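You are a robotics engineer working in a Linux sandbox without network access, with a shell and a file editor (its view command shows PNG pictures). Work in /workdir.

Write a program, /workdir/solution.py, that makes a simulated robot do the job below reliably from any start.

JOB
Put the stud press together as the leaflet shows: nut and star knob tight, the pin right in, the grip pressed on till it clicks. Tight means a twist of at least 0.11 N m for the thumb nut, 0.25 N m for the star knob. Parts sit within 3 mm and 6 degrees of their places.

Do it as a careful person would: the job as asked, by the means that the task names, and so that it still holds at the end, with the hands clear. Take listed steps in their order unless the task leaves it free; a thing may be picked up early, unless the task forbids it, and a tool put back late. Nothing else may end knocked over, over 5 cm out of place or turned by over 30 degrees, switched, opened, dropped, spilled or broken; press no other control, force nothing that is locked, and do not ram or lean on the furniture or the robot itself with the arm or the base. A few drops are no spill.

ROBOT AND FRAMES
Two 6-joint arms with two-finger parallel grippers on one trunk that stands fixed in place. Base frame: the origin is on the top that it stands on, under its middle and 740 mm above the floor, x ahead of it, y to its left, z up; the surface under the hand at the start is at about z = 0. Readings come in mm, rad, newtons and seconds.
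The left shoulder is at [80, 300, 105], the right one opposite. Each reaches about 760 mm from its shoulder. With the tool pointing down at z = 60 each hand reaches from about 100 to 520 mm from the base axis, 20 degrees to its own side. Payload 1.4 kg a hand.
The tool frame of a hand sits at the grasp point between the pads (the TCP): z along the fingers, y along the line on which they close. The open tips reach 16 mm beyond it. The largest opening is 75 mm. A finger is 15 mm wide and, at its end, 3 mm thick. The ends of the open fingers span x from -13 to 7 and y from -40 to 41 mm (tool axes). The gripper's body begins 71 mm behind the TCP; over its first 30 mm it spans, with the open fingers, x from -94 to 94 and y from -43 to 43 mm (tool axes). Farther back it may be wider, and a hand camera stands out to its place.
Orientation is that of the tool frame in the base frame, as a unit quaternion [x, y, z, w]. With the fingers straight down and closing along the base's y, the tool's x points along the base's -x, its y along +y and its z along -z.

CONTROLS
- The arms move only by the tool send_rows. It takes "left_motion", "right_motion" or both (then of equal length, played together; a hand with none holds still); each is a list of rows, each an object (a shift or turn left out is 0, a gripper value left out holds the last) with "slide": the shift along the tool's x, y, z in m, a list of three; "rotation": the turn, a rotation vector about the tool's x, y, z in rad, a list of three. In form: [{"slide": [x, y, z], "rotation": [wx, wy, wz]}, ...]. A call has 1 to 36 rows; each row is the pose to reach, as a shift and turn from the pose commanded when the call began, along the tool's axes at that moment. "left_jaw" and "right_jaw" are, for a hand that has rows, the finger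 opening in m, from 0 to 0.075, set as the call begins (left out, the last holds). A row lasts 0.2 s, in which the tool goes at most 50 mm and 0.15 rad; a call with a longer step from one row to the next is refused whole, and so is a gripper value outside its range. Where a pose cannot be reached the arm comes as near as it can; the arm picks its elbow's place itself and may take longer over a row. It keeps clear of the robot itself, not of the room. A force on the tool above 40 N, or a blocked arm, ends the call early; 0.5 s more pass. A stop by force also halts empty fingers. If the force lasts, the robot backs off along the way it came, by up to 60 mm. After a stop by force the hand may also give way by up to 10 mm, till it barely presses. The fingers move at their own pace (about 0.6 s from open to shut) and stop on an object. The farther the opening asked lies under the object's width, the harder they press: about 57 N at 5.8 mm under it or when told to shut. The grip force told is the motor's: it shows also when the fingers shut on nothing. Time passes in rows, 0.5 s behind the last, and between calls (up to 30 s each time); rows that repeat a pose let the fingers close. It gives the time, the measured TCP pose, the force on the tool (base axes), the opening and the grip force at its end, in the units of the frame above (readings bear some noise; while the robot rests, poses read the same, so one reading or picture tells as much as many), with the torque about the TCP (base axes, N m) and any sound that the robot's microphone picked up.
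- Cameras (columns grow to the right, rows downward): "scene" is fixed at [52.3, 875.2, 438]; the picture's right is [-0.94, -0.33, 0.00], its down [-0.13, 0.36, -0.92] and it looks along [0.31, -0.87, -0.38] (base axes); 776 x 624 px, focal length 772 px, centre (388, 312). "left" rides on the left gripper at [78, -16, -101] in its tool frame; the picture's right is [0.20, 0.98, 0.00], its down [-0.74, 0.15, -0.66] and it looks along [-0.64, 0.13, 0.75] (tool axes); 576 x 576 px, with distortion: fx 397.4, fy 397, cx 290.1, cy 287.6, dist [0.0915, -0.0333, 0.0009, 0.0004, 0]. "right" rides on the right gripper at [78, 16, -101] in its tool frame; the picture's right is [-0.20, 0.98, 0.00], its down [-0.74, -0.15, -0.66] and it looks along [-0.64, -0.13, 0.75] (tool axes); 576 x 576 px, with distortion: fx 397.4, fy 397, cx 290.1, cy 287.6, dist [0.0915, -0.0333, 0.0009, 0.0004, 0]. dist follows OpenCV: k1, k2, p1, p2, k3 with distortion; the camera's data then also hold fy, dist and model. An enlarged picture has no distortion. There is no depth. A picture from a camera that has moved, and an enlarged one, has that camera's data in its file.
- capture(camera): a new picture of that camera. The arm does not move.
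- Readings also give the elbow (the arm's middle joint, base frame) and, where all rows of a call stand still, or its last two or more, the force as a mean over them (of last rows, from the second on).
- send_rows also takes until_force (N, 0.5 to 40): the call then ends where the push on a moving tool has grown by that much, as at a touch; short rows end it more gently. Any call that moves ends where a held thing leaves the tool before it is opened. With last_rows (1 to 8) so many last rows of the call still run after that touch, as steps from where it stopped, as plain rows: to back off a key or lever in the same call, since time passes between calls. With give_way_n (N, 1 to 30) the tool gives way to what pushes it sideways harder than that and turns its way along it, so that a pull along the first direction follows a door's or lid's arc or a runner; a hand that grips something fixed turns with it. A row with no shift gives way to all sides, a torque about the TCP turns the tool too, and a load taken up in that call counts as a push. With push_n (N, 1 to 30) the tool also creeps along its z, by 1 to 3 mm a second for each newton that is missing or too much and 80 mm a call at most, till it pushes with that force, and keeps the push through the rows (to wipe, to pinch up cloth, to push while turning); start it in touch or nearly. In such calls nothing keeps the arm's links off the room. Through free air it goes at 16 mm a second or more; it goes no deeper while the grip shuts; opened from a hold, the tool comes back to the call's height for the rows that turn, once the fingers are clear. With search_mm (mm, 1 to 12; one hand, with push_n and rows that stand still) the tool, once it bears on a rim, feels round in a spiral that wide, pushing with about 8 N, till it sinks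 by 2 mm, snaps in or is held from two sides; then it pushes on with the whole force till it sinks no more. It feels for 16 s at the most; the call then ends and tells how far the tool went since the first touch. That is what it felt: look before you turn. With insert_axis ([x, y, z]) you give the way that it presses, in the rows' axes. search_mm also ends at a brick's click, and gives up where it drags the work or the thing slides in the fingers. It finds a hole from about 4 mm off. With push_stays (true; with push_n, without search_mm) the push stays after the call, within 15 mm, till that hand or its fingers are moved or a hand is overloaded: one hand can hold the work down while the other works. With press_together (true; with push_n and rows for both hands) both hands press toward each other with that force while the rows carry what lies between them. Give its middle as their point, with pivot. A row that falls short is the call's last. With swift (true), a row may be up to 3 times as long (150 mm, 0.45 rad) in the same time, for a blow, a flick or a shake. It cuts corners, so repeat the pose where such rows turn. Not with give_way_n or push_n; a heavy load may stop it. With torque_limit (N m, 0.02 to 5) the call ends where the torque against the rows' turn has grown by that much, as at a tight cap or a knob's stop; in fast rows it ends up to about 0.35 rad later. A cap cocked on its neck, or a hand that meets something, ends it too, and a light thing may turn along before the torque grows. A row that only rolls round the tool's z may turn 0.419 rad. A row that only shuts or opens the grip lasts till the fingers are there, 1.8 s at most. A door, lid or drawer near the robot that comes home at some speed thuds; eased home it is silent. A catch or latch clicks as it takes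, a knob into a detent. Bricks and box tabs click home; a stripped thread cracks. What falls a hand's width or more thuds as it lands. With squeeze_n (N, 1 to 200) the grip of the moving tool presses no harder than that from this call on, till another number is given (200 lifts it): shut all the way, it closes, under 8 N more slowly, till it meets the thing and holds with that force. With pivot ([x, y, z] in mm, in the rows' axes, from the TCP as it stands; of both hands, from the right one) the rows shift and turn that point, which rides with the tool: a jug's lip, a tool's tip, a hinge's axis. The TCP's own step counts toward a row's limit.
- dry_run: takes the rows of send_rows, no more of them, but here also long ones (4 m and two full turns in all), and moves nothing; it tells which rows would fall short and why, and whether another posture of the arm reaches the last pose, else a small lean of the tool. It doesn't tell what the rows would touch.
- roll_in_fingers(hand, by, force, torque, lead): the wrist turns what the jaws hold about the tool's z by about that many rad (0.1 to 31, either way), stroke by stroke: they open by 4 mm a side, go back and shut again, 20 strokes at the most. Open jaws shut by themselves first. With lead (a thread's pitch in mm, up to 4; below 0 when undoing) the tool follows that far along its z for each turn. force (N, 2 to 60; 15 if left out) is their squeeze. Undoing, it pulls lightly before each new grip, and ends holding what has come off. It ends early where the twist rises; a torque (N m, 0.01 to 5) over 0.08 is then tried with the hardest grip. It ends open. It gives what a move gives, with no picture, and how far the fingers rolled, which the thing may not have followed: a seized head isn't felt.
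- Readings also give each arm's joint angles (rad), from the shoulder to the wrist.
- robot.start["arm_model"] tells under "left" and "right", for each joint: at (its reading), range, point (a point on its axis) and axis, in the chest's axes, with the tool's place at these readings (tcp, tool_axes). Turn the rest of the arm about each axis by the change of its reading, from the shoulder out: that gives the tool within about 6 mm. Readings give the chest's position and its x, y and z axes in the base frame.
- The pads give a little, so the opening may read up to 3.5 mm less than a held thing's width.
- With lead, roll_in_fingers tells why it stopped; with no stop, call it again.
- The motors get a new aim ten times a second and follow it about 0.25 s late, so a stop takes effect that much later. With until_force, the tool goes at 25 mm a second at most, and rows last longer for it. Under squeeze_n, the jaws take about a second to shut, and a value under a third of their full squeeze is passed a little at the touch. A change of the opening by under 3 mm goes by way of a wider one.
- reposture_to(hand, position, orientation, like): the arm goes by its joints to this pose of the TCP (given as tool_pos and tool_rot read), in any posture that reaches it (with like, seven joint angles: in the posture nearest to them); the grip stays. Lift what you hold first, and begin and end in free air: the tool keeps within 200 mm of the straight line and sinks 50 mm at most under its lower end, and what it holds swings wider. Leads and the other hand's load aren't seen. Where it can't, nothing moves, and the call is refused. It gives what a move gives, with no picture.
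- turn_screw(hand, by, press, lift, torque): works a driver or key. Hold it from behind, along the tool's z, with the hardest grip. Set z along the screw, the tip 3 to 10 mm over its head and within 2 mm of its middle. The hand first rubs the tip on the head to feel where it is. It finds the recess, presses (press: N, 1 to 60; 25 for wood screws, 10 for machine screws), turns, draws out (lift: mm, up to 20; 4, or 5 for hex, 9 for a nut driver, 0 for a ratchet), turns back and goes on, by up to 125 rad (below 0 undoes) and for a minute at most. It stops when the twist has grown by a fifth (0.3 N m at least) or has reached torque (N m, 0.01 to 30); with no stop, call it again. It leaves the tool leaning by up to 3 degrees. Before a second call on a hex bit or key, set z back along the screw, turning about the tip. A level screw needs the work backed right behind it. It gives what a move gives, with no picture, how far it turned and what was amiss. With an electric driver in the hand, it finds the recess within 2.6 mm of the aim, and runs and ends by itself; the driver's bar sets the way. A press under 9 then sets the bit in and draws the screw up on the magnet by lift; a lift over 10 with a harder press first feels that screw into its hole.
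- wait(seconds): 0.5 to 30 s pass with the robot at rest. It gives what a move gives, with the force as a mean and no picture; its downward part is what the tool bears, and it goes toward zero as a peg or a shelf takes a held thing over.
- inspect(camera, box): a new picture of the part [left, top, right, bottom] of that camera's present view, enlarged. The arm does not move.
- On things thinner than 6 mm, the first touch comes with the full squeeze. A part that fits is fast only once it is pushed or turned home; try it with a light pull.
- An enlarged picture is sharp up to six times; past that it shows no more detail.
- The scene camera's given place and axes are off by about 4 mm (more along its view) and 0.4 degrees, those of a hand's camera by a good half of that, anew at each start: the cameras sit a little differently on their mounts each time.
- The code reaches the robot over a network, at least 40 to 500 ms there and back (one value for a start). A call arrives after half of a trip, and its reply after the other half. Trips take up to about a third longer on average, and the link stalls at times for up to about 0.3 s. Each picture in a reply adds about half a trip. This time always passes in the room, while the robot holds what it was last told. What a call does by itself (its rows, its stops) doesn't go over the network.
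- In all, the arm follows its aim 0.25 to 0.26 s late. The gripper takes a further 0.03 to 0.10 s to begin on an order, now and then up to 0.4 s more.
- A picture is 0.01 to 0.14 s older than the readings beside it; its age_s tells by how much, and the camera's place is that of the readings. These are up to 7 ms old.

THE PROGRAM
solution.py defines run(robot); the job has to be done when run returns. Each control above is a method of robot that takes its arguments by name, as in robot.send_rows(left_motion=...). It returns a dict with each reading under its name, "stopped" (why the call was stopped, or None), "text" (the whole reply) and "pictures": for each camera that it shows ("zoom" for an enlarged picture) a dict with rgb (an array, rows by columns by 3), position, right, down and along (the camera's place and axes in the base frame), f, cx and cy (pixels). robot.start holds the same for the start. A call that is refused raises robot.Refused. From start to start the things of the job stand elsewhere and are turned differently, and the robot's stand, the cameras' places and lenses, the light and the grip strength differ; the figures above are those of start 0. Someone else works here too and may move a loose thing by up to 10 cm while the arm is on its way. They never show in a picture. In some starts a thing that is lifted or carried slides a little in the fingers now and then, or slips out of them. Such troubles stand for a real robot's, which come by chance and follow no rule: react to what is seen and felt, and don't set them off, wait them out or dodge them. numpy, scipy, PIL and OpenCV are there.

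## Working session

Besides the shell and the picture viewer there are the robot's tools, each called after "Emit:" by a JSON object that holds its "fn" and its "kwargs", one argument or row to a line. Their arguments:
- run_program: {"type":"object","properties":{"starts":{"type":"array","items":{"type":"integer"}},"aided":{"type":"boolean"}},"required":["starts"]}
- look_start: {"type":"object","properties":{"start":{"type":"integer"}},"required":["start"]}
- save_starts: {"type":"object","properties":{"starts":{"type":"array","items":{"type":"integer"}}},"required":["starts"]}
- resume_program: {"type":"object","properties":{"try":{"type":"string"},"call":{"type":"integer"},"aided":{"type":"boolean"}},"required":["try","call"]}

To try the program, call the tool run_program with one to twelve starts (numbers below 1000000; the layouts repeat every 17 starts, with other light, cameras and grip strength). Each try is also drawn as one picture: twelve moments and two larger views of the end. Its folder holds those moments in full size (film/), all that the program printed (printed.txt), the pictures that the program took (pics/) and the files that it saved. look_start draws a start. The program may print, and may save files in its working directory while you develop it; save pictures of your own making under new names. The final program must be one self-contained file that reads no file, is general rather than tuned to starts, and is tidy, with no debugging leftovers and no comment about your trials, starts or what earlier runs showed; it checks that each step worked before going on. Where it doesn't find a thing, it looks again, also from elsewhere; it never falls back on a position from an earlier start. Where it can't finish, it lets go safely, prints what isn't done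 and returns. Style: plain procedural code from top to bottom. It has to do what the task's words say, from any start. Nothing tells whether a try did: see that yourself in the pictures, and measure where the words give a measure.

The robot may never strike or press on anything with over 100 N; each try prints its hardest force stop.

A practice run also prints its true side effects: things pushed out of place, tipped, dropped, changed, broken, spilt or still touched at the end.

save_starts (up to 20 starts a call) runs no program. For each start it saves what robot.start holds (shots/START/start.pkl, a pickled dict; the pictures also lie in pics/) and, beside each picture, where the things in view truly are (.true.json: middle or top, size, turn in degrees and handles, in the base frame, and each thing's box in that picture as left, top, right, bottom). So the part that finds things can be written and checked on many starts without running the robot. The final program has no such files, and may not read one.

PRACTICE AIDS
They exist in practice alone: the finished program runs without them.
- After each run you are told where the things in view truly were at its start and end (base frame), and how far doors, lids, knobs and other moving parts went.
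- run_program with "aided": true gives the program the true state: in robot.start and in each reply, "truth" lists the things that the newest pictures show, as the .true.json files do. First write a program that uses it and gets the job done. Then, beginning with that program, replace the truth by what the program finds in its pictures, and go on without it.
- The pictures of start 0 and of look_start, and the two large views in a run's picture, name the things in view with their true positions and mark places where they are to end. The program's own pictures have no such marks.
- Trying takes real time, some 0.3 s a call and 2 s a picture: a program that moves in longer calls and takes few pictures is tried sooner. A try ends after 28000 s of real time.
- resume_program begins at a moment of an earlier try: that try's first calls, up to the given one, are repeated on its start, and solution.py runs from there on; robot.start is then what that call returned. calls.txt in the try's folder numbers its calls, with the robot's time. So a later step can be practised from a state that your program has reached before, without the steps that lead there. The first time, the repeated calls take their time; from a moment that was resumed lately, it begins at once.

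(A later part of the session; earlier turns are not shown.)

```bash
cd /workdir && cat src/08* src/09*
```

```text
# ---------------------------------------------------------------- keeping clear of things

JOINT_LEVER = np.array([400, 400, 300, 220, 170, 90])


def placed_balls(frames, balls):
    centres = apply(frames, balls[:, :3])
    return np.concatenate([centres, np.broadcast_to(balls[:, 3:], centres.shape[:-1] + (1,))], axis=-1)


def hand_pieces(cell, arm, tool, gap):
    """The hand as (shape, pose): its two fingers, its body and its camera."""
    half = np.multiply.outer(gap, Y / 2)
    return [(cell.shapes["finger"], tool @ pose(half)), (cell.shapes["thumb"], tool @ pose(-half)),
            (cell.shapes["palm"], tool), (cell.shapes["camera"], tool @ arm.mount)]


def arm_balls(cell, arm, joints, gap, load=None):
    """Balls that cover the forearm, the wrist, the hand and its load, (shape, grasp), for each row of joints."""
    tool, points = true_chain(arm, joints)
    pieces = hand_pieces(cell, arm, tool, gap) + ([(load[0], tool @ load[1])] if load else [])
    elbow, wrist, centre = points[:, 1], points[:, 2], points[:, 3]
    outward = (tool[:, :3, :3] @ rot(-joints[:, 5:] * Z))[:, :, 0]
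    links = [(elbow + (wrist - elbow) * share, 58 - 12 * share) for share in np.linspace(0, 1, 7)]
    links += [(centre - 35 * outward, 40), (centre - 62 * outward, 42), ((centre + wrist) / 2 - 45 * outward, 48)]
    links = np.stack([np.c_[place, np.full(len(joints), radius)] for place, radius in links], axis=1)
    return np.concatenate([placed_balls(frames, shape.balls) for shape, frames in pieces] + [links], axis=1)


def load_of(arm):
    return (arm.holds.shape, arm.grasp) if arm.holds else None


def standing_things(cell, without=()):
    """The things whose places are known and that no hand holds."""
    without = [*without, *(arm.holds.name for arm in cell.arms.values() if arm.holds)]
    return [thing for thing in cell.things.values() if thing.pose is not None and thing.name not in without]


def new_space(points, balls, walls):
    """Points, balls and the planes of walls to keep clear of, the balls sorted by size."""
    sizes = np.digitize(balls[:, 3], [5, 12, 22, 38, 50])
    return Record(tree=cKDTree(points), planes=np.r_[[(0, 0, -1, 0)], walls],
                  balls=[(balls[sizes == size, 3].max(), cKDTree(balls[sizes == size, :3])) for size in np.unique(sizes)])


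def surroundings(cell, arm, without=(), alone=False, postures=()):
    """What an arm has to keep clear of; alone, the other arm is taken to be parked unless it has to stay."""
    points = np.concatenate([cell.clutter] + [apply(thing.pose, thing.shape.skin) for thing in standing_things(cell, without)])
    other = cell.arms[OTHER[arm.name]]
    posts = [(0, 0, z, 45) for z in range(0, 800, 50)] + [(*other.foot[:2, 3], z, 65) for z in (30, 100)]
    posts += [(*arm.foot[:2, 3], z, 45) for z in (20, 60, 100)]
    joints = PARK if alone and not other.stays else other.joints
    load = load_of(other) if other.holds and other.holds.name not in without else None
    balls = arm_balls(cell, other, np.array([joints, *other.booked, *postures]), other.gap, load)
    return new_space(points, np.r_[balls.reshape(-1, 4), posts], cell.walls)


def ball_clearance(space, balls, reach=22.0):
    """For each row of balls, how far they all are from the bench and the surroundings, up to the reach."""
    radii = balls[0, :, 3]
    result = np.full(len(balls), reach)
    for plane in space.planes:
        result = np.minimum(result, -(balls[..., :3] @ plane[:3] + plane[3] + radii).max(axis=1))
    for low, high in ((20, 60), (8, 20), (0, 8)):
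        rows, columns = np.nonzero((result > -8)[:, None] & (radii > low) & (radii <= high))
        away = space.tree.query(balls[rows, columns, :3], distance_upper_bound=high + reach)[0]
        for radius, tree in space.balls:
            away = np.minimum(away, tree.query(balls[rows, columns, :3], distance_upper_bound=radius + high + reach)[0] - radius)
        np.minimum.at(result, rows, away - radii[columns])
    return result


def clearance(cell, space, arm, joints, gap, load=None):
    """For each row of joints, how far the arm is from the surroundings, and its hand from its own upper arm."""
    joints = np.atleast_2d(joints)
    balls, points = arm_balls(cell, arm, joints, gap, load), true_chain(arm, joints)[1]
    upper, ways = unit(points[:, 1:2] - points[:, :1]), balls[:, :-10, :3] - points[:, :1]
    ways = ways - upper * np.clip(np.sum(ways * upper, axis=-1, keepdims=True), 0, UPPER_ARM)
    return np.minimum(ball_clearance(space, balls), (norm(ways) - balls[:, :-10, 3]).min(axis=1) - 50)


def find_route(cell, arm, goal, gap):
    """Joint readings to go through to the goal, with room to spare wherever its ends allow; None if there are none.

    A tree of clear ways is grown from each end till the two meet.
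    """
    space, load = surroundings(cell, arm), load_of(arm)
    ends = np.array([arm.joints, goal])
    at_ends, places = clearance(cell, space, arm, ends, gap, load), true_chain(arm, ends)[0][:, :3, 3]

    def grow(tree, target, margin):
        path = tree[np.argmin(norm(([path[-1] for path in tree] - target) * JOINT_LEVER))]
        way = np.linspace(path[-1], target, int(norm((target - path[-1]) * JOINT_LEVER) / 11) + 3)
        gone = cdist(true_chain(arm, way)[0][:, :3, 3], places)
        wanted = np.minimum((at_ends - 1.5 + 0.12 * np.maximum(gone - 15, 0)).min(axis=1), margin)
        free = clearance(cell, space, arm, way, gap, load) > wanted
        tree.append([*path, target if free.all() else way[int(0.8 * free.argmin())]])
        return free.all()

    trees = [[ends[0]]], [[ends[1]]]
    for count, scatter, margin in ((40, 0.6, 18), (100, 1.2, 15), (200, 1.6, 11), (400, 1.6, 7)):
        vias = ends[0] + (ends[1] - ends[0]) * np.clip(RANDOM.uniform(-0.5, 1.5, (count, 1)), 0, 1)
        vias += scatter * RANDOM.uniform(0.1, 1, (count, 1)) * RANDOM.normal(
            [0, -0.3, -0.1, 0.1, 0, 0], [0.15, 0.25, 0.3, 0.3, 0.3, 0.5], (count, 6))
        for k, via in enumerate([ends[0], *np.clip(vias, JOINT_LOW + 0.03, JOINT_HIGH - 0.03)]):
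            one, two = trees[k % 2], trees[1 - k % 2]
            grow(one, via, margin)
            if grow(two, one[-1][-1], margin):
                stops, route, at = trees[0][-1] + trees[1][-1][-2::-1], [], 0
                while at < len(stops) - 1:
                    at = next(to for to in range(len(stops) - 1, at, -1) if to == at + 1 or grow([[stops[at]]], stops[to], 16))
                    route.append(stops[at])
                return route
    return None


def travel(cell, arm, goal, gap=None, route=None):
    """Takes the arm to these joint readings by a clear way; an empty hand opens to the gap as it goes."""
    route = find_route(cell, arm, goal, max(arm.gap, gap or 0)) if route is None else route
    if route is None:
        raise Trouble(f"the {arm.name} arm has no clear way")
    for corner in route:
        swing(cell, arm, corner, jaw=None if gap is None or abs(gap - arm.gap) < 1.5 else gap)
        arm.came.append(corner)


def park(cell, arm):
    """Takes an arm out of the way, unless it has to stay where it is."""
    if not arm.stays and norm(arm.joints - PARK) > 0.1:
        travel(cell, arm, PARK)


def retreat(cell, arm):
    """Takes an arm back to where it last stood in free air; an empty hand opens a little first."""
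    free = true_chain(arm, arm.came[-1])[0]
    if not arm.stays and norm((free - arm.tool)[:3, 3]) > 5:
        if not arm.holds:
            let_go(cell, arm, arm.gap + 7)
        if norm((free - arm.tool)[:3, 3]) < 130:
            slide(cell, arm, free)
        else:
            swing(cell, arm, arm.came[-1])
# ---------------------------------------------------------------- finding things

GRID, SURE = 3.0, 0.65
WORKSPACE = np.array([[-60, -520, 0], [620, 560, 165]])


def colour_map(cell, view):
    """Which of the known colours each pixel has; what the hands hide is unseen."""
    if view.colours is not None:
        return view.colours
    tint = tints(view.rgb, 1.0)
    red, blue = np.moveaxis(tint[..., :2] - cell.bench[view.camera], -1, 0)
    hue, strength = np.arctan2(blue, red) / DEG, np.hypot(red, blue)
    dark = tint[..., 2] < np.median(np.r_[tint[strength < 0.06, 2], 4.7]) - 0.75
    colours = np.select([(strength < 0.09) & dark, strength < 0.09, abs(hue) > 150, hue > 92, hue > 28,
                         (hue > 0) | (red > 0.62) & (hue > -25), hue > -47], [UNSEEN, BENCH, UNSEEN, BLUE, GREY, RED, WOOD], BRASS)
    size = len(colours) // 8
    rays = sight_lines(view, np.indices((size, size)).T * 8 + 3.5)
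    free = unblocked(view, apply(view.pose, 500 * rays), view.screens, -1).reshape(size, size).astype(np.uint8)
    view.colours = colours.astype(np.uint8) * np.kron(cv2.erode(free, np.ones((3, 3))), np.ones((8, 8), np.uint8))
    return view.colours


def count_colours(views, maps, points):
    """For each point, how many views show each colour in its direction."""
    counts = np.zeros((len(points), 7), np.uint8)
    for view, colours in zip(views, maps):
        local = (points - view.pose[:3, 3]) @ view.pose[:3, :3]
        ahead = np.flatnonzero(np.maximum(abs(local[:, 0]), abs(local[:, 1])) < 0.72 * local[:, 2])
        column, row = np.clip(np.rint(project(view, points[ahead])).astype(int), -1, len(colours)).T + 1
        counts[ahead, np.pad(colours, 1)[row, column]] += 1
    return counts


def colour_volume(cell, views, region):
    """For each cell of a region, the share of the views that show each colour there."""
    maps = [colour_map(cell, view) for view in views]
    plain = [cv2.erode((colours == BENCH).astype(np.uint8), np.ones((11, 11))) for colours in maps]
    size = np.ceil((region[1] - region[0]) / (3 * GRID)).astype(int)
    coarse = region[0] + (np.indices(size).reshape(3, -1).T + 0.5) * 3 * GRID
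    doubtful = (count_colours(views, plain, coarse)[:, BENCH] < 4) & count_colours(views, maps, coarse)[:, GREY:].any(axis=1)
    cells = np.argwhere(np.kron(doubtful.reshape(size), np.ones((3, 3, 3), bool)))
    counts = count_colours(views, maps, region[0] + (cells + 0.5) * GRID)
    shares = np.zeros((7, *3 * size), np.float16)
    shares[BENCH] = 1
    shares[:, *cells.T] = counts.T / (counts[:, BENCH:].sum(axis=1) + 1.0)
    return Record(corner=region[0], shares=shares)


def values_at(volume, field, points):
    cells = np.clip((points - volume.corner) / GRID, 0, np.array(field.shape) - 1).astype(int)
    return field[cells[..., 0], cells[..., 1], cells[..., 2]]


def unexplained(things, points, margin):
    """Which points lie farther than the margin from all of these things."""
    free = np.ones(len(points), bool)
    for thing in things:
        free &= distance_to(thing.shape.solids, apply(inverse(thing.pose), points), margin) >= margin
    return free


def colour_field(cell, volume, thing):
    """High where the volume holds something of the thing's colour that is neither bulky nor another known thing."""
    shares = volume.shares
    doubt = {RED: 5.0, WOOD: 4.0, GREY: 1.5}.get(thing.colour, 1.0)
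    field = np.maximum(shares[thing.colour].astype(np.float32) - doubt * shares[BENCH], -0.2)
    if thing.colour == GREY:
        bulky = (shares[BENCH, :, :, 0] < 0.1) & (ndimage.uniform_filter(shares[RED, :, :, 0].astype(float), 15) < 0.55)
        bulky = ndimage.binary_opening(ndimage.binary_closing(bulky, iterations=2), np.ones((19, 19)))
        field[ndimage.binary_dilation(bulky, iterations=4)] *= 0.3
    cells = np.argwhere(field > 0)
    taken = ~unexplained(standing_things(cell, [thing.name]), volume.corner + (cells + 0.5) * GRID, 2.0)
    field[*cells[taken].T] = 0
    return field


def likely_poses(volume, field, thing, lifts, count):
    """The poses in which the thing best fills its colour's field and leaves it empty all round, with their scores."""
    shape = thing.shape

    def score(places, points=250):
        core, halo = [apply(places, cloud[:points]) for cloud in (shape.core, shape.halo)]
        around = np.maximum(values_at(volume, field, halo), 0) * (halo[..., 2] > 0)
        return values_at(volume, field, core).mean(axis=1) - 0.9 * around.mean(axis=1)

    step, trials = 2 if shape.radius > 35 else 1, []
    for rest in [shifted(rest, Z * lift) for rest in thing.rests for lift in lifts]:
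        low, high = np.percentile(apply(rest, shape.core)[:, 2] - volume.corner[2], [10, 95]) // GRID
        layer = field[:, :, int(low):int(high) + 1].max(axis=2, initial=0) > 0.25
        layer = ndimage.maximum_filter(ndimage.minimum_filter(layer, 2), 4)
        spots = volume.corner[:2] + (step * np.argwhere(layer[::step, ::step]) + 0.5) * GRID
        span = 2 * np.pi / (len(thing.turns) if abs(rest[2, 2]) > 0.99 else 1)
        for yaw in np.arange(0, span - 0.01, min(0.35, 9 / shape.radius)):
            places = pose(np.c_[spots, np.zeros(len(spots))]) @ (turn(Z, yaw) @ rest)
            trials.append(places[np.argsort(-score(places, 30))[:max(12, int(100 / span))]])
    trials, found = np.concatenate(trials), []
    trials = trials[np.argsort(-score(trials))]
    while len(trials) and len(found) < count:
        best = trials[0]
        axis = Z if len(thing.turns) > 1 else X
        apart = norm(apply(trials, shape.middle) - apply(best, shape.middle))
        alike = apart < 6 + 0.15 * shape.radius
        alike &= (angle_between(trials[:, :3, :3] @ axis, best[:3, :3] @ axis) < 0.5) & (trials[:, 2, :3] @ best[2, :3] > 0.95)
        crowded = sum(norm(apply(place, shape.middle) - apply(best, shape.middle)) < shape.radius for _, place in found) > 3
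        trials = trials[~alike & ~(crowded & (apart < shape.radius))]
        for scatter in (3.0, 2.0, 1.0):
            steps = RANDOM.normal(size=(80, 6)) * scatter * np.array([1, 1, 0, 0, 0, 1.3 / shape.radius])
            places = np.r_[[best], nudged(best @ pose(shape.middle), steps) @ pose(-shape.middle)]
            best = places[score(places).argmax()]
        found.append((score(best[None])[0], best))
    return found


def sights_of(cell, thing, views):
    """Each view with what may hide the thing in it."""
    others = [(other.shape, other.pose) for other in cell.things.values() if other is not thing and other.pose is not None]
    return [(view, view.screens + others) for view in views]


def fit_resting(thing, place, sights, reaches):
    """Fits a thing as lying level and, if that leaves doubt, as lying anyhow. Gives the match and the pose."""
    level = fit_shape(thing.shape, place, sights, loose(4, 8, 0.3, 0.03), reaches)
    match = edge_match(thing.shape, level, sights)[0]
    if len(thing.rests) > 1 and 0.2 < match < 0.6:
        tilted = fit_shape(thing.shape, level, sights, loose(4, 8), reaches)
        return max((match, level), (edge_match(thing.shape, tilted, sights)[0] - 0.04, tilted), key=lambda pair: pair[0])
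    return match, level


def colour_match(cell, thing, place, sights):
    """How much more the pictures show the thing's colour on it than round it."""
    on, around = [0.0], [0.0]
    surface, halo = apply(place, thing.shape.skin[::len(thing.shape.skin) // 150]), apply(place, thing.shape.halo[:200])
    for view, screens in sights:
        behind = halo + 60 * unit(halo - view.pose[:3, 3])
        for found, points in ((on, surface), (around, behind)):
            points = points[unblocked(view, points, [(thing.shape, place), *screens])]
            colours = colour_map(cell, view)[*np.rint(project(view, points)).astype(int).T[::-1]]
            found += list(colours[colours != UNSEEN] == thing.colour)
    return np.mean(on) - np.mean(around)


def judge(cell, thing, place, views, reach):
    """Fits a thing near a guessed pose in the views that show it best. Gives how sure the find is, and the pose."""
    points = apply(place, thing.shape.skin[::len(thing.shape.skin) // 30])
    worth = [(unblocked(view, points, screens).mean() * view.focal[0] / norm(view.pose[:3, 3] - points[0]), k)
             for k, (view, screens) in enumerate(sights_of(cell, thing, views))]
    sights = sights_of(cell, thing, [views[k] for _, k in sorted(worth)[-6:]])
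    match, place = fit_resting(thing, place, sights, (reach, reach / 2, 1.5))
    return match + 0.4 * min(colour_match(cell, thing, place, sights), 0.6), place


def holder_seats(cell, thing):
    """The poses that a part has in the block or on the rest or, once it has been handled, on the press."""
    block, rest, seats = cell.things["block"].pose, cell.things["rest"].pose, []
    if thing.name in ("die", "ram", "pin") and block is not None:
        seats = [block @ pose([x, 0, thing.lift]) for x in ([0] if thing.name == "ram" else [-45, 45])]
    if thing.name == "lever" and rest is not None:
        seats = [rest @ pose([-65, -27.5, 15.7]) @ turn(X, np.pi / 2)]
    if thing.name == "grip" and rest is not None:
        seats = [rest @ pose([-40 * way, 32, 22.3]) @ turn(Y, way * np.pi / 2) for way in (1, -1)]
    if thing.handled and cell.things[STEPS[thing.name].host].fitted:
        seats += press_seats(cell, thing)
    return seats


def press_seats(cell, thing):
    """The poses that a part has in its place and on its way into it."""
    seat, way = seat_of(cell, thing)
    return [place for out in np.arange(0, min(STEPS[thing.name].depth, 36) + 1, 4.0)
            for place in spun(thing, shifted(seat, way * out))]


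def best_find(cell, thing, views, volume, levels):
    """How sure the best find of a thing is, and its pose. Its holder is looked at first, and counts for more."""
    reach = 8.0 if thing.shape.radius > 60 else 4.0
    seated = [judge(cell, thing, seat, views, reach) for seat in holder_seats(cell, thing)
              if unexplained([other for other in standing_things(cell, [thing.name]) if len(other.rests) > 1],
                             apply(seat, thing.shape.core), 0.1).mean() > 0.8]
    finds = [(0.0, None)] + [(sure + 0.15, place) for sure, place in seated]
    if max(sure for sure, _ in finds) < SURE:
        guesses = likely_poses(volume, colour_field(cell, volume, thing), thing, levels, 14)
        for filling, place in sorted(guesses, key=lambda guess: -guess[0]):
            if filling > max(0.08, (0.5 if max(sure for sure, _ in finds) < 0.74 else 0.95) * guesses[0][0]):
                finds.append(judge(cell, thing, place, views, reach))
    log('hunt', thing.name, *[(round(float(r[0]), 2), *apply(r[1], thing.shape.middle).astype(int).tolist(), round(float(r[1][2, 2]), 1)) for r in sorted(finds[1:], key=lambda r: -r[0])[:3]])  #DEV
    return max(finds, key=lambda find: find[0])


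def hunt(cell, views):
    """Looks in the views for the things whose places are not known; sure finds first.

    A part that has been handled may also have fallen onto something.
    """
    volume = colour_volume(cell, views, WORKSPACE)
    for least in (SURE, 0.5):
        for thing in cell.things.values():
            for levels in ({0, thing.lift}, {12, BED, 36, SHOULDER + HEAD_HEIGHT})[:1 + thing.handled]:
                if thing.pose is None:
                    sure, place = best_find(cell, thing, views, volume, levels)
                    thing.pose = place if sure > (least if len(thing.rests) > 1 else 0.5) else None
    return volume


def note_clutter(cell, views, volume):
    """Notes the walls round the bench and, as points, whatever stands on it and is not one of the known things.

    What is bulky is a leaflet on its stand, which leans away from the robot.
    """
    ground = np.stack(np.meshgrid(np.arange(-60, 800, 6), np.arange(-720, 720, 6), [1], indexing="ij"), axis=-1)[:, :, 0]
    bench = count_colours(views, [view.colours for view in views], ground.reshape(-1, 3))[:, BENCH].reshape(ground.shape[:2])
    patches = ndimage.label(ndimage.binary_opening(bench > 1, np.ones((5, 5))))[0]
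    free = ground[patches == 1 + np.bincount(patches.ravel())[1:].argmax()]
    cell.walls = np.array([(*way, -np.max(free @ way)) for way in (X, Y, -Y)])

    unknown = unexplained(standing_things(cell), ground.reshape(-1, 3), 10.0).reshape(bench.shape)
    bulky = ndimage.binary_opening((bench == 0) & unknown & (ground[..., 0] > 300), np.ones((19, 19)))
    stands = np.dstack([bulky & np.roll(bulky, int(0.45 * level), axis=0) for level in range(47)])
    stands = np.argwhere(stands & ~ndimage.binary_erosion(stands)) * 6.0 + ground[0, 0]

    solid = ndimage.binary_opening(volume.shares[BENCH] < 0.08, np.ones((3, 3, 1)))
    cells = np.argwhere(solid)
    solid[*cells[~unexplained(standing_things(cell), volume.corner + (cells + 0.5) * GRID, 22.0)].T] = False
    solid = np.logical_and.accumulate(ndimage.binary_opening(solid, np.ones((5, 5, 1))), axis=2)
    solid[:int((150 - volume.corner[0]) / GRID), :, 8:] = False
    cells = np.argwhere(solid & ~ndimage.binary_erosion(solid, border_value=1))[::2]
    points = np.r_[stands, volume.corner + (cells + 0.5) * GRID, np.zeros((1, 3))]
    cell.clutter = points[(points @ cell.walls[:, :3].T + cell.walls[:, 3] < 0).all(axis=1)]
```

```bash
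cd /workdir && cat src/10* src/11*
```

```text
# ---------------------------------------------------------------- looking

# Postures of the left arm, in degrees, that look over its half of the bench from high above anything on it.
SURVEY = np.array([
    (17, -52, 101, 95, 27, -49), (46, 2, 85, 84, 46, -111), (26, -8, 87, 97, 34, -113), (-29, 26, 59, 87, 56, -96),
    (-43, -14, 93, 95, 48, -49), (-41, 4, 79, 94, 54, -5), (-57, -13, 80, 97, 9, -45), (-36, -23, 92, 97, -18, -110),
    (-6, -17, 84, 97, -5, -112), (-50, -6, 99, 29, 14, -113), (-45, 34, 22, 94, 12, -45), (-47, 7, 66, 96, -19, 21),
    (-74, 4, 82, 97, -46, 100), (-46, 33, 27, 97, -6, 101), (-16, 5, 68, 97, -1, 110), (28, -27, 93, 97, 6, 104),
    (-14, -25, 102, 86, -31, 109), (-91, -44, 102, 92, -24, 93)]) * DEG


def look(cell, arm, points=None):
    """A picture from a hand's camera; with points, enlarged round them."""
    if points is None:
        picture = cell.robot.capture(camera=arm.name)["pictures"][arm.name]
    else:
        lens = cell.lenses[arm.name]
        lens.pose = camera_pose(arm, arm.joints)
        pixels, size = project(lens, points), lens.rgb.shape[0]
        half = np.clip(np.ptp(pixels, axis=0).max() / 2 + 18, size / 12, size / 2)
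        middle = np.clip((pixels.min(axis=0) + pixels.max(axis=0)) / 2, half, size - half)
        corners = [int(round(v)) for v in (*(middle - half), *(middle + half))]
        picture = cell.robot.inspect(camera=arm.name, box=corners)["pictures"]["zoom"]
    view, other = hand_view(arm, picture), cell.arms[OTHER[arm.name]]
    view.screens = hand_pieces(cell, arm, arm.tool, arm.gap)[:3] + hand_pieces(cell, other, other.tool, other.gap)
    return view


def viewpoint(cell, arm, points, screens, dislike):
    """Joint readings from which a hand's camera sees the points, or None. dislike rates the directions to the camera."""
    count, middle = 20000, points.mean(axis=0)
    away = RANDOM.uniform(175, 330, count) + 2 * norm(points - middle).max()
    spots = apply(arm.mount, unit(RANDOM.uniform([-0.3, -0.45, 1], [0.3, -0.3, 1], (count, 3))) * away[:, None])
    axes = Rotation.random(count, RANDOM).as_matrix()
    tools = pose(middle - (axes @ spots[..., None])[..., 0], axes)
    joints = joints_for(arm, tools)
    costs = dislike(unit((tools @ arm.mount)[:, :3, 3] - middle)) + away / 500 + norm((joints - arm.joints) * JOINT_LEVER) / 2500
    order = np.argsort(costs)
    order = order[joint_room(joints[order]) > 0.08]
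    space, lens, other = surroundings(cell, arm), cell.lenses[arm.name], cell.arms[OTHER[arm.name]]
    links = arm_balls(cell, other, other.joints[None], other.gap)[0, -10:]
    screens, best = screens + hand_pieces(cell, other, other.tool, other.gap), (np.inf, None)
    for k in order[:700]:
        if costs[k] > best[0]:
            break
        if clearance(cell, space, arm, joints[k], arm.gap, load_of(arm))[0] < 20:
            continue
        lens.pose = tools[k] @ arm.mount
        if (cdist(np.linspace(lens.pose[:3, 3], middle, 12), links[:, :3]) > links[:, 3]).all():
            seen = unblocked(lens, points, screens + hand_pieces(cell, arm, tools[k], arm.gap)[:3]).mean()
            if seen > 0.15 and costs[k] + 2 * (1 - seen) < best[0]:
                best = (costs[k] + 2 * (1 - seen), joints[k])
    return best[1]


def go_and_see(cell, arm, points, screens, dislike):
    """Takes a hand's camera to where it sees the points. Tells whether it got there."""
    for _ in range(2):
        joints = viewpoint(cell, arm, points, screens, dislike)
        route = None if joints is None else find_route(cell, arm, joints, arm.gap)
        if route is not None:
            travel(cell, arm, joints, route=route)
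            return True
    return False


def unlike(taken):
    """A rating of directions that favours looking slantwise from above, and across these directions."""
    return lambda ways: sum(1.5 * (ways @ way) ** 2 for way in taken) + abs(ways[:, 2] - 0.6)


def nearer_first(cell, place):
    return sorted(cell.arms.values(), key=lambda arm: (arm.holds is not None, norm(arm.foot[:3, 3] - place)))


def look_round(cell, thing, outline, count, first=None, across=()):
    """Up to so many pictures of a thing from different sides, by whichever hand can take them."""
    views, points = [], sample_points(thing, thing.pose)
    for arm in nearer_first(cell, points[0]):
        while len(views) < count and not arm.stays:
            taken = [unit(view.pose[:3, 3] - points.mean(axis=0)) for view in views]
            park(cell, cell.arms[OTHER[arm.name]])
            if not go_and_see(cell, arm, points, screens_for(cell, thing), first if first and not views else unlike([*taken, *across])):
                break
            views.append(look(cell, arm, outline))
    return views


def screens_for(cell, thing):
    return [(other.shape, other.pose) for other in standing_things(cell, [thing.name])]


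def outline_of(thing):
    return apply(thing.pose, thing.shape.bounds)


def sample_points(thing, place):
    """A few points on a thing's upper surfaces."""
    points = apply(place, thing.shape.skin[::len(thing.shape.skin) // 60])
    return points[points[:, 2] > np.percentile(points[:, 2], 35)]


def survey(cell):
    """Pictures of the whole bench from the free hands. Where there is no room, the arm is turned less far."""
    views = []
    for arm in cell.arms.values():
        park(cell, arm)
    for arm in [arm for arm in cell.arms.values() if not arm.holds]:
        side, space = SIDE[arm.name], surroundings(cell, arm)
        for posture in SURVEY:
            choices = posture * [(side * share, 1, 1, 1, side, side) for share in np.linspace(1, 0.3, 15)]
            for joints in choices[clearance(cell, space, arm, choices, arm.gap) > 18][:1]:
                travel(cell, arm, joints, 4.0)
                views.append(look(cell, arm))
        park(cell, arm)
    return views


def search(cell, views):
    """Finds out from a survey which loose things still lie where they did, and where the others are."""
    for thing in standing_things(cell):
        if not thing.fitted and judge(cell, thing, thing.pose, views, 3.0)[0] < 0.5:
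            thing.pose = None
    for thing in cell.things.values():
        thing.checked &= thing.pose is not None
    note_clutter(cell, views, hunt(cell, views))


def look_closely(cell, thing, count):
    """Fits a thing in enlarged pictures, a round one either way round. Tells whether it is there."""
    guesses, dislike = spun(thing, thing.pose), None
    flipped = thing.pose @ pose(2 * thing.shape.bounds.mean(axis=0)) @ turn(X, np.pi)
    if thing.shape.wire and flipped[2, 2] > 0:
        guesses = spun(thing, flipped)
    elif on_press(cell, thing):
        guesses += press_seats(cell, thing)
    elif len(guesses) == 1 and len(thing.turns) == ROUND:
        guesses.append(flipped)
        dislike = (lambda ways: -3 * abs(ways @ thing.pose[:3, 2])) if thing.name == "grip" else None
    views = look_round(cell, thing, outline_of(thing), count, dislike)
    sights = sights_of(cell, thing, views)
    match, place = max((fit_resting(thing, guess, sights, reaches) for guess in guesses
                        for reaches in ((4.0, 1.5, 0.8), (1.5, 0.8))), key=lambda find: find[0])
    log(' close', thing.name, len(views), 'match', match, difference(place, thing.pose) / [1, 1, 1, DEG, DEG, DEG], place[:3, 3])  #DEV
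    show(cell, 'close', sights, thing, place)  #DEV
    if views:
        thing.pose, thing.match = place if match > 0.35 else None, match
    return thing.pose is not None


def locate(cell, thing):
    """Makes sure of where a thing is; if it is not there, looks the whole bench over."""
    for _ in range(3):
        if thing.pose is None:
            search(cell, survey(cell))
        if thing.pose is not None and (thing.checked or look_closely(cell, thing, 2 if thing.name in STEPS else 4)):
            thing.checked = True
            return
    raise Trouble(f"the {thing.name} is nowhere to be seen")
# ---------------------------------------------------------------- the steps, and choosing grasps for them

def new_step(title, host, seat, way, depth, hands=HANDS, caught=2.5, short=0.0, push=6.0, twist=0.0, pitch=0.0):
    """A part's place on its host and the way out of it.

    Along that way it first meets the press at depth, counts as caught from there on, and is let go so far short.
    Then come the hardest push and, for a thread, the twist to tighten it with and its pitch.
    """
    return Record(**locals())


STEPS = {
    "die": new_step("the lower die in the base", "base", pose([BORE_X, 0, BED - 10]), Z, 10),
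    "guide": new_step("the edge guide on its stud", "base", pose([STUD_X, 0, BED]), Z, 13, caught=1.3),
    "nut": new_step("the thumb nut tight", "base", pose([STUD_X, 0, BED + 4]), Z, 9,
                    caught=7.0, push=3, twist=0.2, pitch=1.0),
    "head": new_step("the head on the column", "base", pose([0, 0, SHOULDER]), Z, 38.5, push=9),
    "knob": new_step("the star knob tight", "base", pose([0, 0, SHOULDER + HEAD_HEIGHT]), Z, 10,
                     caught=8.2, push=3, twist=0.35, pitch=1.25),
    "spring": new_step("the spring over the bore", "head", pose([BORE_X, 0, HEAD_HEIGHT]), Z, 0),
    "ram": new_step("the ram through the spring", "head", pose([BORE_X, 0, HEAD_HEIGHT - 74]), Z, 100),
    "lever": new_step("the lever in its fork", "head", pose([PIVOT_X, 0, PIVOT_Z]) @ turn(Y, -11.5 * DEG), Z, 24,
                      ["right"], caught=4.0, push=1.5),
    "pin": new_step("the pin right in", "head", pose([PIVOT_X, 17.5, PIVOT_Z]) @ turn(X, np.pi / 2), -Y, 30,
                    ["left"], caught=9.0, short=5.0, push=13),
    "grip": new_step("the grip clicked on", "lever", pose([COLLAR, 0, 0]) @ turn(Y, np.pi / 2), X, 41.7,
                     caught=18.0, push=30),
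}
HOVER, BACK = 18.0, 36.0
SPARE, LEAVE = 14.0, 8.0
REGRASP_COST = 3.0


def seat_of(cell, thing):
    """A part's place and the way out of it, in the base frame."""
    step = STEPS[thing.name]
    host = cell.things[step.host].pose
    return host @ step.seat @ thing.spin, host[:3, :3] @ step.way


def off_seat(cell, thing):
    """How far a part is out of its place along the way, how far beside that line, and by what angle it is askew."""
    seat, way = seat_of(cell, thing)
    miss = difference(thing.pose, seat)
    askew = norm(miss[3:]) if len(thing.turns) == 1 else angle_between(thing.pose[:3, 2], seat[:3, 2])
    return miss[:3] @ way, norm(np.cross(miss[:3], way)), askew


def on_press(cell, thing):
    """Whether a part is in its place or on its way into it."""
    if not thing.handled or not cell.things[STEPS[thing.name].host].fitted:
        return False
    out, beside, askew = off_seat(cell, thing)
    return -20 < out < STEPS[thing.name].depth + 5 and beside < 10 and askew < 0.5


def lift_for(cell, thing):
    """The shift that frees a lying part of the press, its holder or its neighbours."""
    if on_press(cell, thing):
        return seat_of(cell, thing)[1] * (STEPS[thing.name].depth + HOVER - off_seat(cell, thing)[0])
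    low, block = apply(thing.pose, thing.shape.corners)[:, 2].min(), cell.things["block"].pose
    by_block = block is not None and norm((block - thing.pose)[:2, 3]) < 90
    return Z * (max(52 - low, 25) if by_block else 30)


def handling_costs(cell, arm, space, tools, gaps, lead):
    """What it costs to take or leave a part with each of these tool poses; infinite where it can't be done.

    The open hand comes and goes along its own axis, the shut one along the lead.
    """
    flat, gaps = tools.reshape(-1, 4, 4), np.broadcast_to(gaps, tools.shape[:-2]).ravel()
    costs, left = np.full(len(flat), np.inf), np.flatnonzero(apply(flat, box((-94, 8), (-43, 43), [-70]))[..., 2].min(axis=1) > 8)
    room, free = np.full(len(flat), np.inf), np.full(len(flat), np.inf)
    stages = [flat, flat @ pose(-BACK * Z), shifted(flat, lead)]
    for stage in stages:
        room[left] = np.minimum(room[left], joint_room(joints_for(arm, stage[left])))
        left = left[room[left] > 0.025]
    for stage, extra in zip(stages, (0, 2, 1)):
        for first in range(0, len(left), 300):
            rows = left[first:first + 300]
            free[rows] = np.minimum(free[rows], clearance(cell, space, arm, joints_for(arm, stage[rows]), gaps[rows]) - extra)
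        left = left[free[left] > -1.5]
    costs[left] = np.interp(free[left], [-1.5, 0.5, 6], [6, 1.4, 0]) + np.interp(room[left], [0.025, 0.07, 0.25], [5, 1.1, 0])
    return costs.reshape(tools.shape[:-2])


def seat_options(cell, arm, thing, grasps):
    """For each grasp and each way that the part may be turned in its place: the cost of fitting it, and the tool pose.

    The fingers had best point along the way in, and the camera should look past the part.
    """
    step, (seat, way) = STEPS[thing.name], seat_of(cell, thing)
    turns = turn(Z, np.arange(0, 360, 15) * DEG) if step.twist else thing.turns
    tools = seat @ turns @ inverse(grasps.poses)[:, None]
    costs = np.full(tools.shape[:2], np.inf)
    if arm.name in step.hands:
        space = surroundings(cell, arm, [thing.name], True, cell.arms[OTHER[arm.name]].reserved)
        costs = handling_costs(cell, arm, space, shifted(tools, way * step.short), grasps.widths[:, None] + LEAVE,
                               way * (step.depth + HOVER - step.short))
    if step.twist:
        sums = np.cumsum([np.roll(costs, k, axis=1) for k in range(9)], axis=0)
        costs = np.min([sums[k] / (k + 1) + 8 / k - 1 for k in range(2, 9)], axis=0)
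    costs += np.interp(angle_between((tools @ arm.mount)[..., :3, 3] - apply(seat, thing.shape.middle), way), [0.2, 0.45], [3, 0])
    return costs + grasps.costs[:, None] + (1.5 if step.twist else 0.8) * angle_between(tools[..., :3, 2], -way) ** 2, tools


def lying_options(cell, arm, thing, grasps, places, lead):
    """For each lying pose and grasp: the cost of taking or leaving the part, turned in the best way, and the tool pose."""
    turns, closing = thing.turns, grasps.poses[0, 1]
    if len(turns) == ROUND:
        places = places @ turn(Z, np.arctan2(places[:, 2, 1], places[:, 2, 0]) - np.arctan2(closing[1], closing[0]))
        turns = turns[::2] if len(places) * len(grasps.costs) > 500 else turns
    tools = places[:, None, None] @ turns @ inverse(grasps.poses)[:, None]
    level = abs(tools[..., 2, 1]) < 0.55
    gaps, costs = np.broadcast_to(grasps.widths[:, None] + SPARE, level.shape), np.full(level.shape, np.inf)
    costs[level] = handling_costs(cell, arm, surroundings(cell, arm, [thing.name], alone=True), tools[level], gaps[level], lead)
    costs += 6 * tools[..., 2, 1] ** 2 + 0.3 * angle_between(tools[..., :3, 2], -Z) ** 2 + 0.5 * grasps.costs[:, None]
    best = costs.argmin(axis=2)
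    return costs.min(axis=2), tools[*np.indices(best.shape), best]


def steady(shape, rest):
    """Whether a shape that is set down in this pose is safe from toppling."""
    corners = apply(rest, shape.corners)
    return apply(rest, shape.middle)[2] < 4.5 * norm(corners[corners[:, 2] < 0.3, :2]).max()


def free_places(cell, thing, count):
    """Poses in which the part could be put down on an empty stretch of the bench."""
    others = [apply(other.pose, other.shape.skin) for other in standing_things(cell, [thing.name])]
    taken = cKDTree(np.concatenate([cell.clutter, *others])[:, :2])
    now = thing.pose[2, :3] if len(thing.turns) == 1 else thing.pose[2, 2] * Z
    odds = np.array([3.0 if rest[2, 2] > 0.99 or rest[2, :3] @ now > 0.95 else 1.0 for rest in thing.rests])
    odds, places = odds * [steady(thing.shape, rest) for rest in thing.rests], []
    for k in RANDOM.choice(len(odds), count, p=odds / odds.sum()):
        spots = RANDOM.uniform([170, -400], [480, 400], (40, 2))
        room = np.minimum(taken.query(spots)[0] - thing.shape.radius, 65)
        best = np.argmax(room - 0.06 * abs(spots[:, 1]))
        if room[best] > 15:
            places.append(pose([*spots[best], 0]) @ turn(Z, RANDOM.uniform(0, 2 * np.pi)) @ thing.rests[k])
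    return np.array(places).reshape(-1, 4, 4)


def side_by_side(cell, giver, thing, given):
    """The cost of passing a part from each of the given grasps to each grasp of the other hand, and the latter turned best."""
    def balls(arm, grasps, gaps):
        return np.concatenate([placed_balls(frames, shape.balls[::2]) for shape, frames in hand_pieces(cell, arm, inverse(grasps), gaps)], axis=-2)

    taken = thing.grasps.poses[:, None] @ thing.turns[::6 if len(thing.turns) == ROUND else 1]
    theirs, room = balls(cell.arms[OTHER[giver.name]], taken, thing.grasps.widths[:, None] + LEAVE), []
    for own in balls(giver, given.poses, given.widths + 0.5 * LEAVE):
        away, nearest = cKDTree(own[:, :3]).query(theirs[..., :3], distance_upper_bound=70)
        room.append((away - np.r_[own[:, 3], 0][nearest] - theirs[..., 3]).min(axis=-1))
    costs = np.interp(np.max(room, axis=2), [3, 6, 13], [4, 2, 0], left=np.inf)
    return costs + REGRASP_COST, taken[np.arange(len(taken)), np.argmax(room[0], axis=1)]


def make_plan(cell, thing, count):
    """For each hand and grasp, the cost of getting the part from there to its place.

    On the way it may be put down in so many trial places and, if it is long or these are many, be handed over.
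    """
    grasps, places = thing.grasps, free_places(cell, thing, count)
    values = {arm.name: seat_options(cell, arm, thing, grasps)[0].min(axis=1) for arm in cell.arms.values()}
    lying = {arm.name: lying_options(cell, arm, thing, grasps, places, 30 * Z)[0]
             + (np.inf if arm.holds and arm.holds is not thing else 0) for arm in cell.arms.values()}
    passing = (thing.shape.radius > 85 or count > 50) and all(arm.holds is thing or not arm.holds for arm in cell.arms.values())
    if passing and thing.pairs is None:
        thing.pairs = side_by_side(cell, cell.arms["left"], thing, grasps)[0]
    for _ in range(4):
        onward = REGRASP_COST + np.minimum(*[(lying[hand] + values[hand]).min(axis=1) for hand in HANDS])
        for hand in HANDS:
            values[hand] = np.minimum(values[hand], (lying[hand] + onward[:, None]).min(axis=0, initial=np.inf))
            if passing:
                passed = (thing.pairs if hand == "left" else thing.pairs.T) + values[OTHER[hand]]
                values[hand] = np.minimum(values[hand], passed.min(axis=1) + grasps.costs)
    return Record(values=values, places=places, onward=onward, passing=passing)


def meeting_pose(cell, giver, grasp, width):
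    """A pose of the held part, high in the air, at which the other hand can take it with this grasp; or None."""
    taker, count = cell.arms[OTHER[giver.name]], 6000
    places = pose(RANDOM.uniform([220, -200, 150], [450, 200, 380], (count, 3)), Rotation.random(count, RANDOM).as_matrix())
    places = places @ pose(-giver.holds.shape.middle)
    stages, room = pose(np.outer([0, -BACK], Z)), np.full(count, np.inf)
    for arm, held in ((giver, giver.grasp), (taker, grasp)):
        for stage in stages:
            room = np.minimum(room, joint_room(joints_for(arm, places @ inverse(held) @ stage)))
            places, room = places[room > 0.1], room[room > 0.1]
    spaces = [surroundings(cell, arm, [giver.holds.name], alone=True) for arm in (giver, taker)]
    for place in places[np.argsort(-room)][:60]:
        giving, taking = joints_for(giver, place @ inverse(giver.grasp) @ stages), joints_for(taker, place @ inverse(grasp) @ stages)
        between = new_space(np.zeros((1, 3)), arm_balls(cell, giver, giving, giver.width + LEAVE).reshape(-1, 4), cell.walls)
        if (clearance(cell, spaces[0], giver, giving, 75.0, load_of(giver)).min() > 21
                and clearance(cell, spaces[1], taker, taking, 75.0).min() > 21
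                and clearance(cell, between, taker, taking, width + LEAVE).min() > 1.5):
            return place
    return None
```

```bash
cd /workdir && cat src/12* src/14*
```

```text
# ---------------------------------------------------------------- taking, passing on and putting down


def measure_grasp(cell, arm, views):
    """Finds how the part lies in the fingers; it may have slid or swung between the pads."""
    thing, axes = arm.holds, arm.tool[:3, :3]
    sights = sights_of(cell, thing, views)
    shifts, swings = ([2, 1, 2], [0.3, 4, 0.3]) if len(views) > 1 else ([1, 0.1, 1], [0.05, 3, 0.05])
    swings = axes * swings * DEG
    spread = np.block([[axes * shifts, np.cross(swings.T, (thing.pose - arm.tool)[:3, 3]).T], [np.zeros((3, 3)), swings]])
    match, place = refit(thing, sights, spread)
    log('  grasp', thing.name, len(views), 'match', match, difference(inverse(arm.tool) @ place, arm.grasp) / [1, 1, 1, DEG, DEG, DEG], 'gap', arm.gap)  #DEV
    show(cell, 'grasp', sights, thing, place)  #DEV
    if match > 0.25:
        arm.grasp, thing.pose = inverse(arm.tool) @ place, place


def take_hold(cell, arm, thing, grasp, width):
    """From in front of a part: makes sure that it is still there, goes in and shuts the fingers on it."""
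    giver = cell.arms[OTHER[arm.name]]
    settle(cell, arm, thing.pose @ inverse(grasp) @ pose(-BACK * Z), 1.5)
    views = [look(cell, each, outline_of(thing)) for each in (arm, giver) if each is arm or each.holds is thing]
    sights = sights_of(cell, thing, views)
    place = fit_shape(thing.shape, thing.pose, sights, loose(2, 1) if len(views) > 1 else loose(2, 1, 0.02, 0.01))
    match, length = edge_match(thing.shape, place, sights)
    log('  hover', thing.name, arm.name, 'match', match, length, difference(place, thing.pose) / [1, 1, 1, DEG, DEG, DEG])  #DEV
    show(cell, 'hover', sights, thing, place)  #DEV
    if match < 0.3 and length > 15:
        raise Trouble(f"the {thing.name} is no longer where it was")
    settle(cell, arm, place @ inverse(grasp) @ pose(-2 * Z), 1.0, 3)
    slide(cell, arm, place @ inverse(grasp))
    jaws(cell, arm, 0)
    log('  shut', arm.gap, 'of', width, arm.squeeze, difference(arm.tool, place @ inverse(grasp)) / [1, 1, 1, DEG, DEG, DEG])  #DEV
    if not max(width - 6, 0.1 * width) < arm.gap < width + 3:
        back_off(cell, arm, width + SPARE)
        raise Trouble(f"the fingers missed the {thing.name}")
    arm.holds, arm.grasp, arm.width = thing, grasp, width


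def back_off(cell, arm, gap):
    """Lets go and draws the hand back along its axis."""
    let_go(cell, arm, gap)
    slide(cell, arm, arm.tool @ pose(-BACK * Z))
    arm.came.append(arm.meant)


def pick_up(cell, arm, thing, tool, width):
    lift = lift_for(cell, thing)
    park(cell, cell.arms[OTHER[arm.name]])
    travel(cell, arm, joints_for(arm, tool @ pose(-BACK * Z)), width + SPARE)
    thing.checked, thing.handled = False, True
    take_hold(cell, arm, thing, inverse(tool) @ thing.pose, width)
    goal = shifted(arm.tool, lift)
    slide(cell, arm, goal, 3.0)
    arm.came.append(arm.meant)
    settle(cell, arm, goal, 3.0)
    measure_grasp(cell, arm, [look(cell, arm, outline_of(thing))])


def put_down(cell, arm, tool):
    """Sets the held part on the bench, with the hand in about this pose."""
    place = tool @ arm.grasp
    park(cell, cell.arms[OTHER[arm.name]])
    travel(cell, arm, joints_for(arm, shifted(tool, 30 * Z)))
    settle(cell, arm, shifted(tool, 20 * Z), 1.5)
    measure_grasp(cell, arm, [look(cell, arm, outline_of(arm.holds))])
    settle(cell, arm, shifted(place, 5 * Z) @ inverse(arm.grasp), 1.0)
    slide(cell, arm, shifted(place, -2 * Z) @ inverse(arm.grasp), 1.5)
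    thing = arm.holds
    back_off(cell, arm, arm.width + SPARE)
    thing.pose = place


def hand_over(cell, giver, place, grasp, width):
    taker, thing = cell.arms[OTHER[giver.name]], giver.holds
    park(cell, taker)
    travel(cell, giver, joints_for(giver, place @ inverse(giver.grasp)))
    measure_grasp(cell, giver, [look(cell, giver, outline_of(thing))])
    settle(cell, giver, place @ inverse(giver.grasp), 2.0)
    travel(cell, taker, joints_for(taker, thing.pose @ inverse(grasp) @ pose(-BACK * Z)), width + SPARE)
    take_hold(cell, taker, thing, grasp, width)
    taker.came.append(taker.meant)
    back_off(cell, giver, giver.width + LEAVE)
    measure_grasp(cell, taker, [look(cell, arm, outline_of(thing)) for arm in (taker, giver)])


def holder_of(cell, thing):
    return next((arm for arm in cell.arms.values() if arm.holds is thing), None)


def present_grasp(arm):
    return Record(poses=arm.grasp[None], widths=np.array([arm.width]), costs=np.zeros(1))


def best_pick(cell, thing, plan):
    """The cheapest way to pick a lying part up: its cost, the move and the move's arguments."""
    options = []
    for arm in cell.arms.values():
        if not arm.holds:
            costs, tools = lying_options(cell, arm, thing, thing.grasps, thing.pose[None], lift_for(cell, thing))
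            k = np.argmin(costs[0] + plan.values[arm.name])
            options.append((costs[0, k] + plan.values[arm.name][k], pick_up, (arm, thing, tools[0, k], thing.grasps.widths[k])))
    return min(options, key=lambda option: option[0])


def best_carry(cell, arm, plan, haste):
    """The cheapest thing to do with a held part: its cost, the move (None: fit it) and the move's arguments."""
    thing, held = arm.holds, present_grasp(arm)
    costs, tools = seat_options(cell, arm, thing, held)
    options = [(costs.min() - haste, None, (arm, tools[0, costs.argmin()]))]
    if len(plan.places):
        costs, tools = lying_options(cell, arm, thing, held, plan.places, 30 * Z)
        k = np.argmin(costs[:, 0] + plan.onward)
        options.append((costs[k, 0] + plan.onward[k], put_down, (arm, tools[k, 0])))
    if plan.passing:
        costs, grasps = side_by_side(cell, arm, thing, held)
        values = costs[0] + plan.values[OTHER[arm.name]]
        for k in np.argsort(values)[:40]:
            grasp, width = grasps[k], thing.grasps.widths[k]
            if values[k] < min(option[0] for option in options) and (place := meeting_pose(cell, arm, grasp, width)) is not None:
                options.append((values[k], hand_over, (arm, place, grasp, width)))
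    return min(options, key=lambda option: option[0])


def fetch(cell, thing):
    """Gets a part into a grasp in which it can be fitted. Gives the arm, and the tool's pose with the part in place."""
    plan = make_plan(cell, thing, 0)
    for moves in range(9):
        arm = holder_of(cell, thing)
        if not arm:
            locate(cell, thing)
        for count in (24, 90, None):
            cost, move, arguments = best_carry(cell, arm, plan, 0.7 * moves) if arm else best_pick(cell, thing, plan)
            if count is None or cost < (np.inf if len(plan.places) > 24 else 16 if len(plan.places) else 11 if plan.passing else 7):
                break
            plan = make_plan(cell, thing, count)
        log(' plan', thing.name, cost, move and move.__name__, arguments[0].name, len(plan.places))  #DEV
        if not np.isfinite(cost):
            break
        if move is None:
            return arguments
        move(cell, *arguments)
    raise Trouble(f"no way was found to get the {thing.name} to its place")


def set_aside(cell, arm):
    """Puts what a hand holds on a free place of the bench, on an edge if it cannot be laid flat."""
    for tilt in (0.0, 0.2, 0.6):
        places = free_places(cell, arm.holds, 400)
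        places = nudged(places, RANDOM.normal(size=(len(places), 6)) * [0, 0, 0, tilt, tilt, 0])
        places[:, 2, 3] -= apply(places, arm.holds.shape.corners)[..., 2].min(axis=1)
        costs, tools = lying_options(cell, arm, arm.holds, present_grasp(arm), places, 30 * Z)
        if np.isfinite(costs.min(initial=np.inf)):
            return put_down(cell, arm, tools[costs.argmin(), 0])
    raise Trouble(f"there is no place to put the {arm.holds.name} down")
# ---------------------------------------------------------------- the job

PATIENCE = 7


def new_cell(robot):
    """All that is known of the robot and the bench."""
    start, shapes = robot.start, {**hand_shapes(), **press_shapes()}
    cell = Record(robot=robot, arms={hand: new_arm(start, hand) for hand in HANDS}, shapes=shapes, bench={},
                  lenses={hand: new_view(start["pictures"][hand], hand) for hand in HANDS},
                  things={name: new_thing(shapes, name) for name in THINGS}, clutter=np.zeros((1, 3)),
                  walls=np.array([(0, -1, 0, -500.0)]), clicked=False)
    take_readings(cell, start)
    return cell


def unfold(cell):
    """Lifts the hands from where they start."""
    for arm in cell.arms.values():
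        swing(cell, arm, np.array([0, -0.2, 1.26, 1.6, 0, 0]), jaw=4)
        swing(cell, arm, PARK)


def get_bearings(cell, base):
    """Calibrates the arms, finds the things and measures the press's base."""
    views = survey(cell)
    if not calibrate(cell, views):
        raise Trouble("the pictures of the bench do not agree")
    for view in views:
        arm = cell.arms[view.camera]
        view.screens = hand_pieces(cell, arm, true_chain(arm, view.joints)[0], view.gap)[:3]
    take_readings(cell, cell.robot.wait(seconds=0.5))
    keep(cell, 'survey', views)  #DEV
    search(cell, views)
    locate(cell, base)
    base.fitted = True


def clear_up(cell, empty_hands):
    """Gets the arms back into free air after trouble and, if need be, puts down what they hold."""
    take_readings(cell, cell.robot.wait(seconds=0.5))
    pin = cell.things["pin"]
    for arm in cell.arms.values():
        if empty_hands and arm.stays:
            if pin.pose is not None and not holder_of(cell, pin) and sits(cell, pin, 20):
                back_off(cell, arm, arm.width + SPARE)
            else:
                arm.stays = arm.holds.fitted = False
        retreat(cell, arm)
    for arm in cell.arms.values():
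        if empty_hands and arm.holds:
            set_aside(cell, arm)


def attempt(cell, action, *arguments, tries=1):
    """Tells whether an action went through without trouble in so many tries."""
    for _ in range(tries):
        try:
            action(cell, *arguments)
            return True
        except (Trouble, cell.robot.Refused) as trouble:
            print("Trouble:", trouble)
            log('TROUBLE', trouble)  #DEV
    return False


def run(robot):
    cell = resumed(robot)  #DEV
    if not cell:  #DEV
        cell = new_cell(Counted(robot))  #DEV
        attempt(cell, unfold, tries=2)  #DEV
    #FINAL cell = new_cell(robot)
    #FINAL attempt(cell, unfold, tries=2)
    actions = {"base": get_bearings, "nut": fit_threaded, "knob": fit_threaded, "lever": fit_lever, "pin": fit_pin,
               "grip": fit_grip}
    order = [cell.things[name] for name in ("base", *STEPS)]
    while (thing := next((thing for thing in order if not thing.fitted), None)) and thing.failures < PATIENCE:
        if thing.name not in PLAN: break  #DEV
        snapshot(cell, 'before ' + thing.name)  #DEV
        if not attempt(cell, actions.get(thing.name, fit_part), thing):
            thing.failures += 1
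            attempt(cell, clear_up, thing.failures % 2 == 0, tries=3)
    attempt(cell, clear_up, True, tries=3)
    for arm in cell.arms.values():
        attempt(cell, park, arm, tries=3)
    missing = [STEPS[name].title for name in STEPS if not cell.things[name].fitted]
    print("Not done: " + ", ".join(missing) + "." if missing else "The press is put together.")
```

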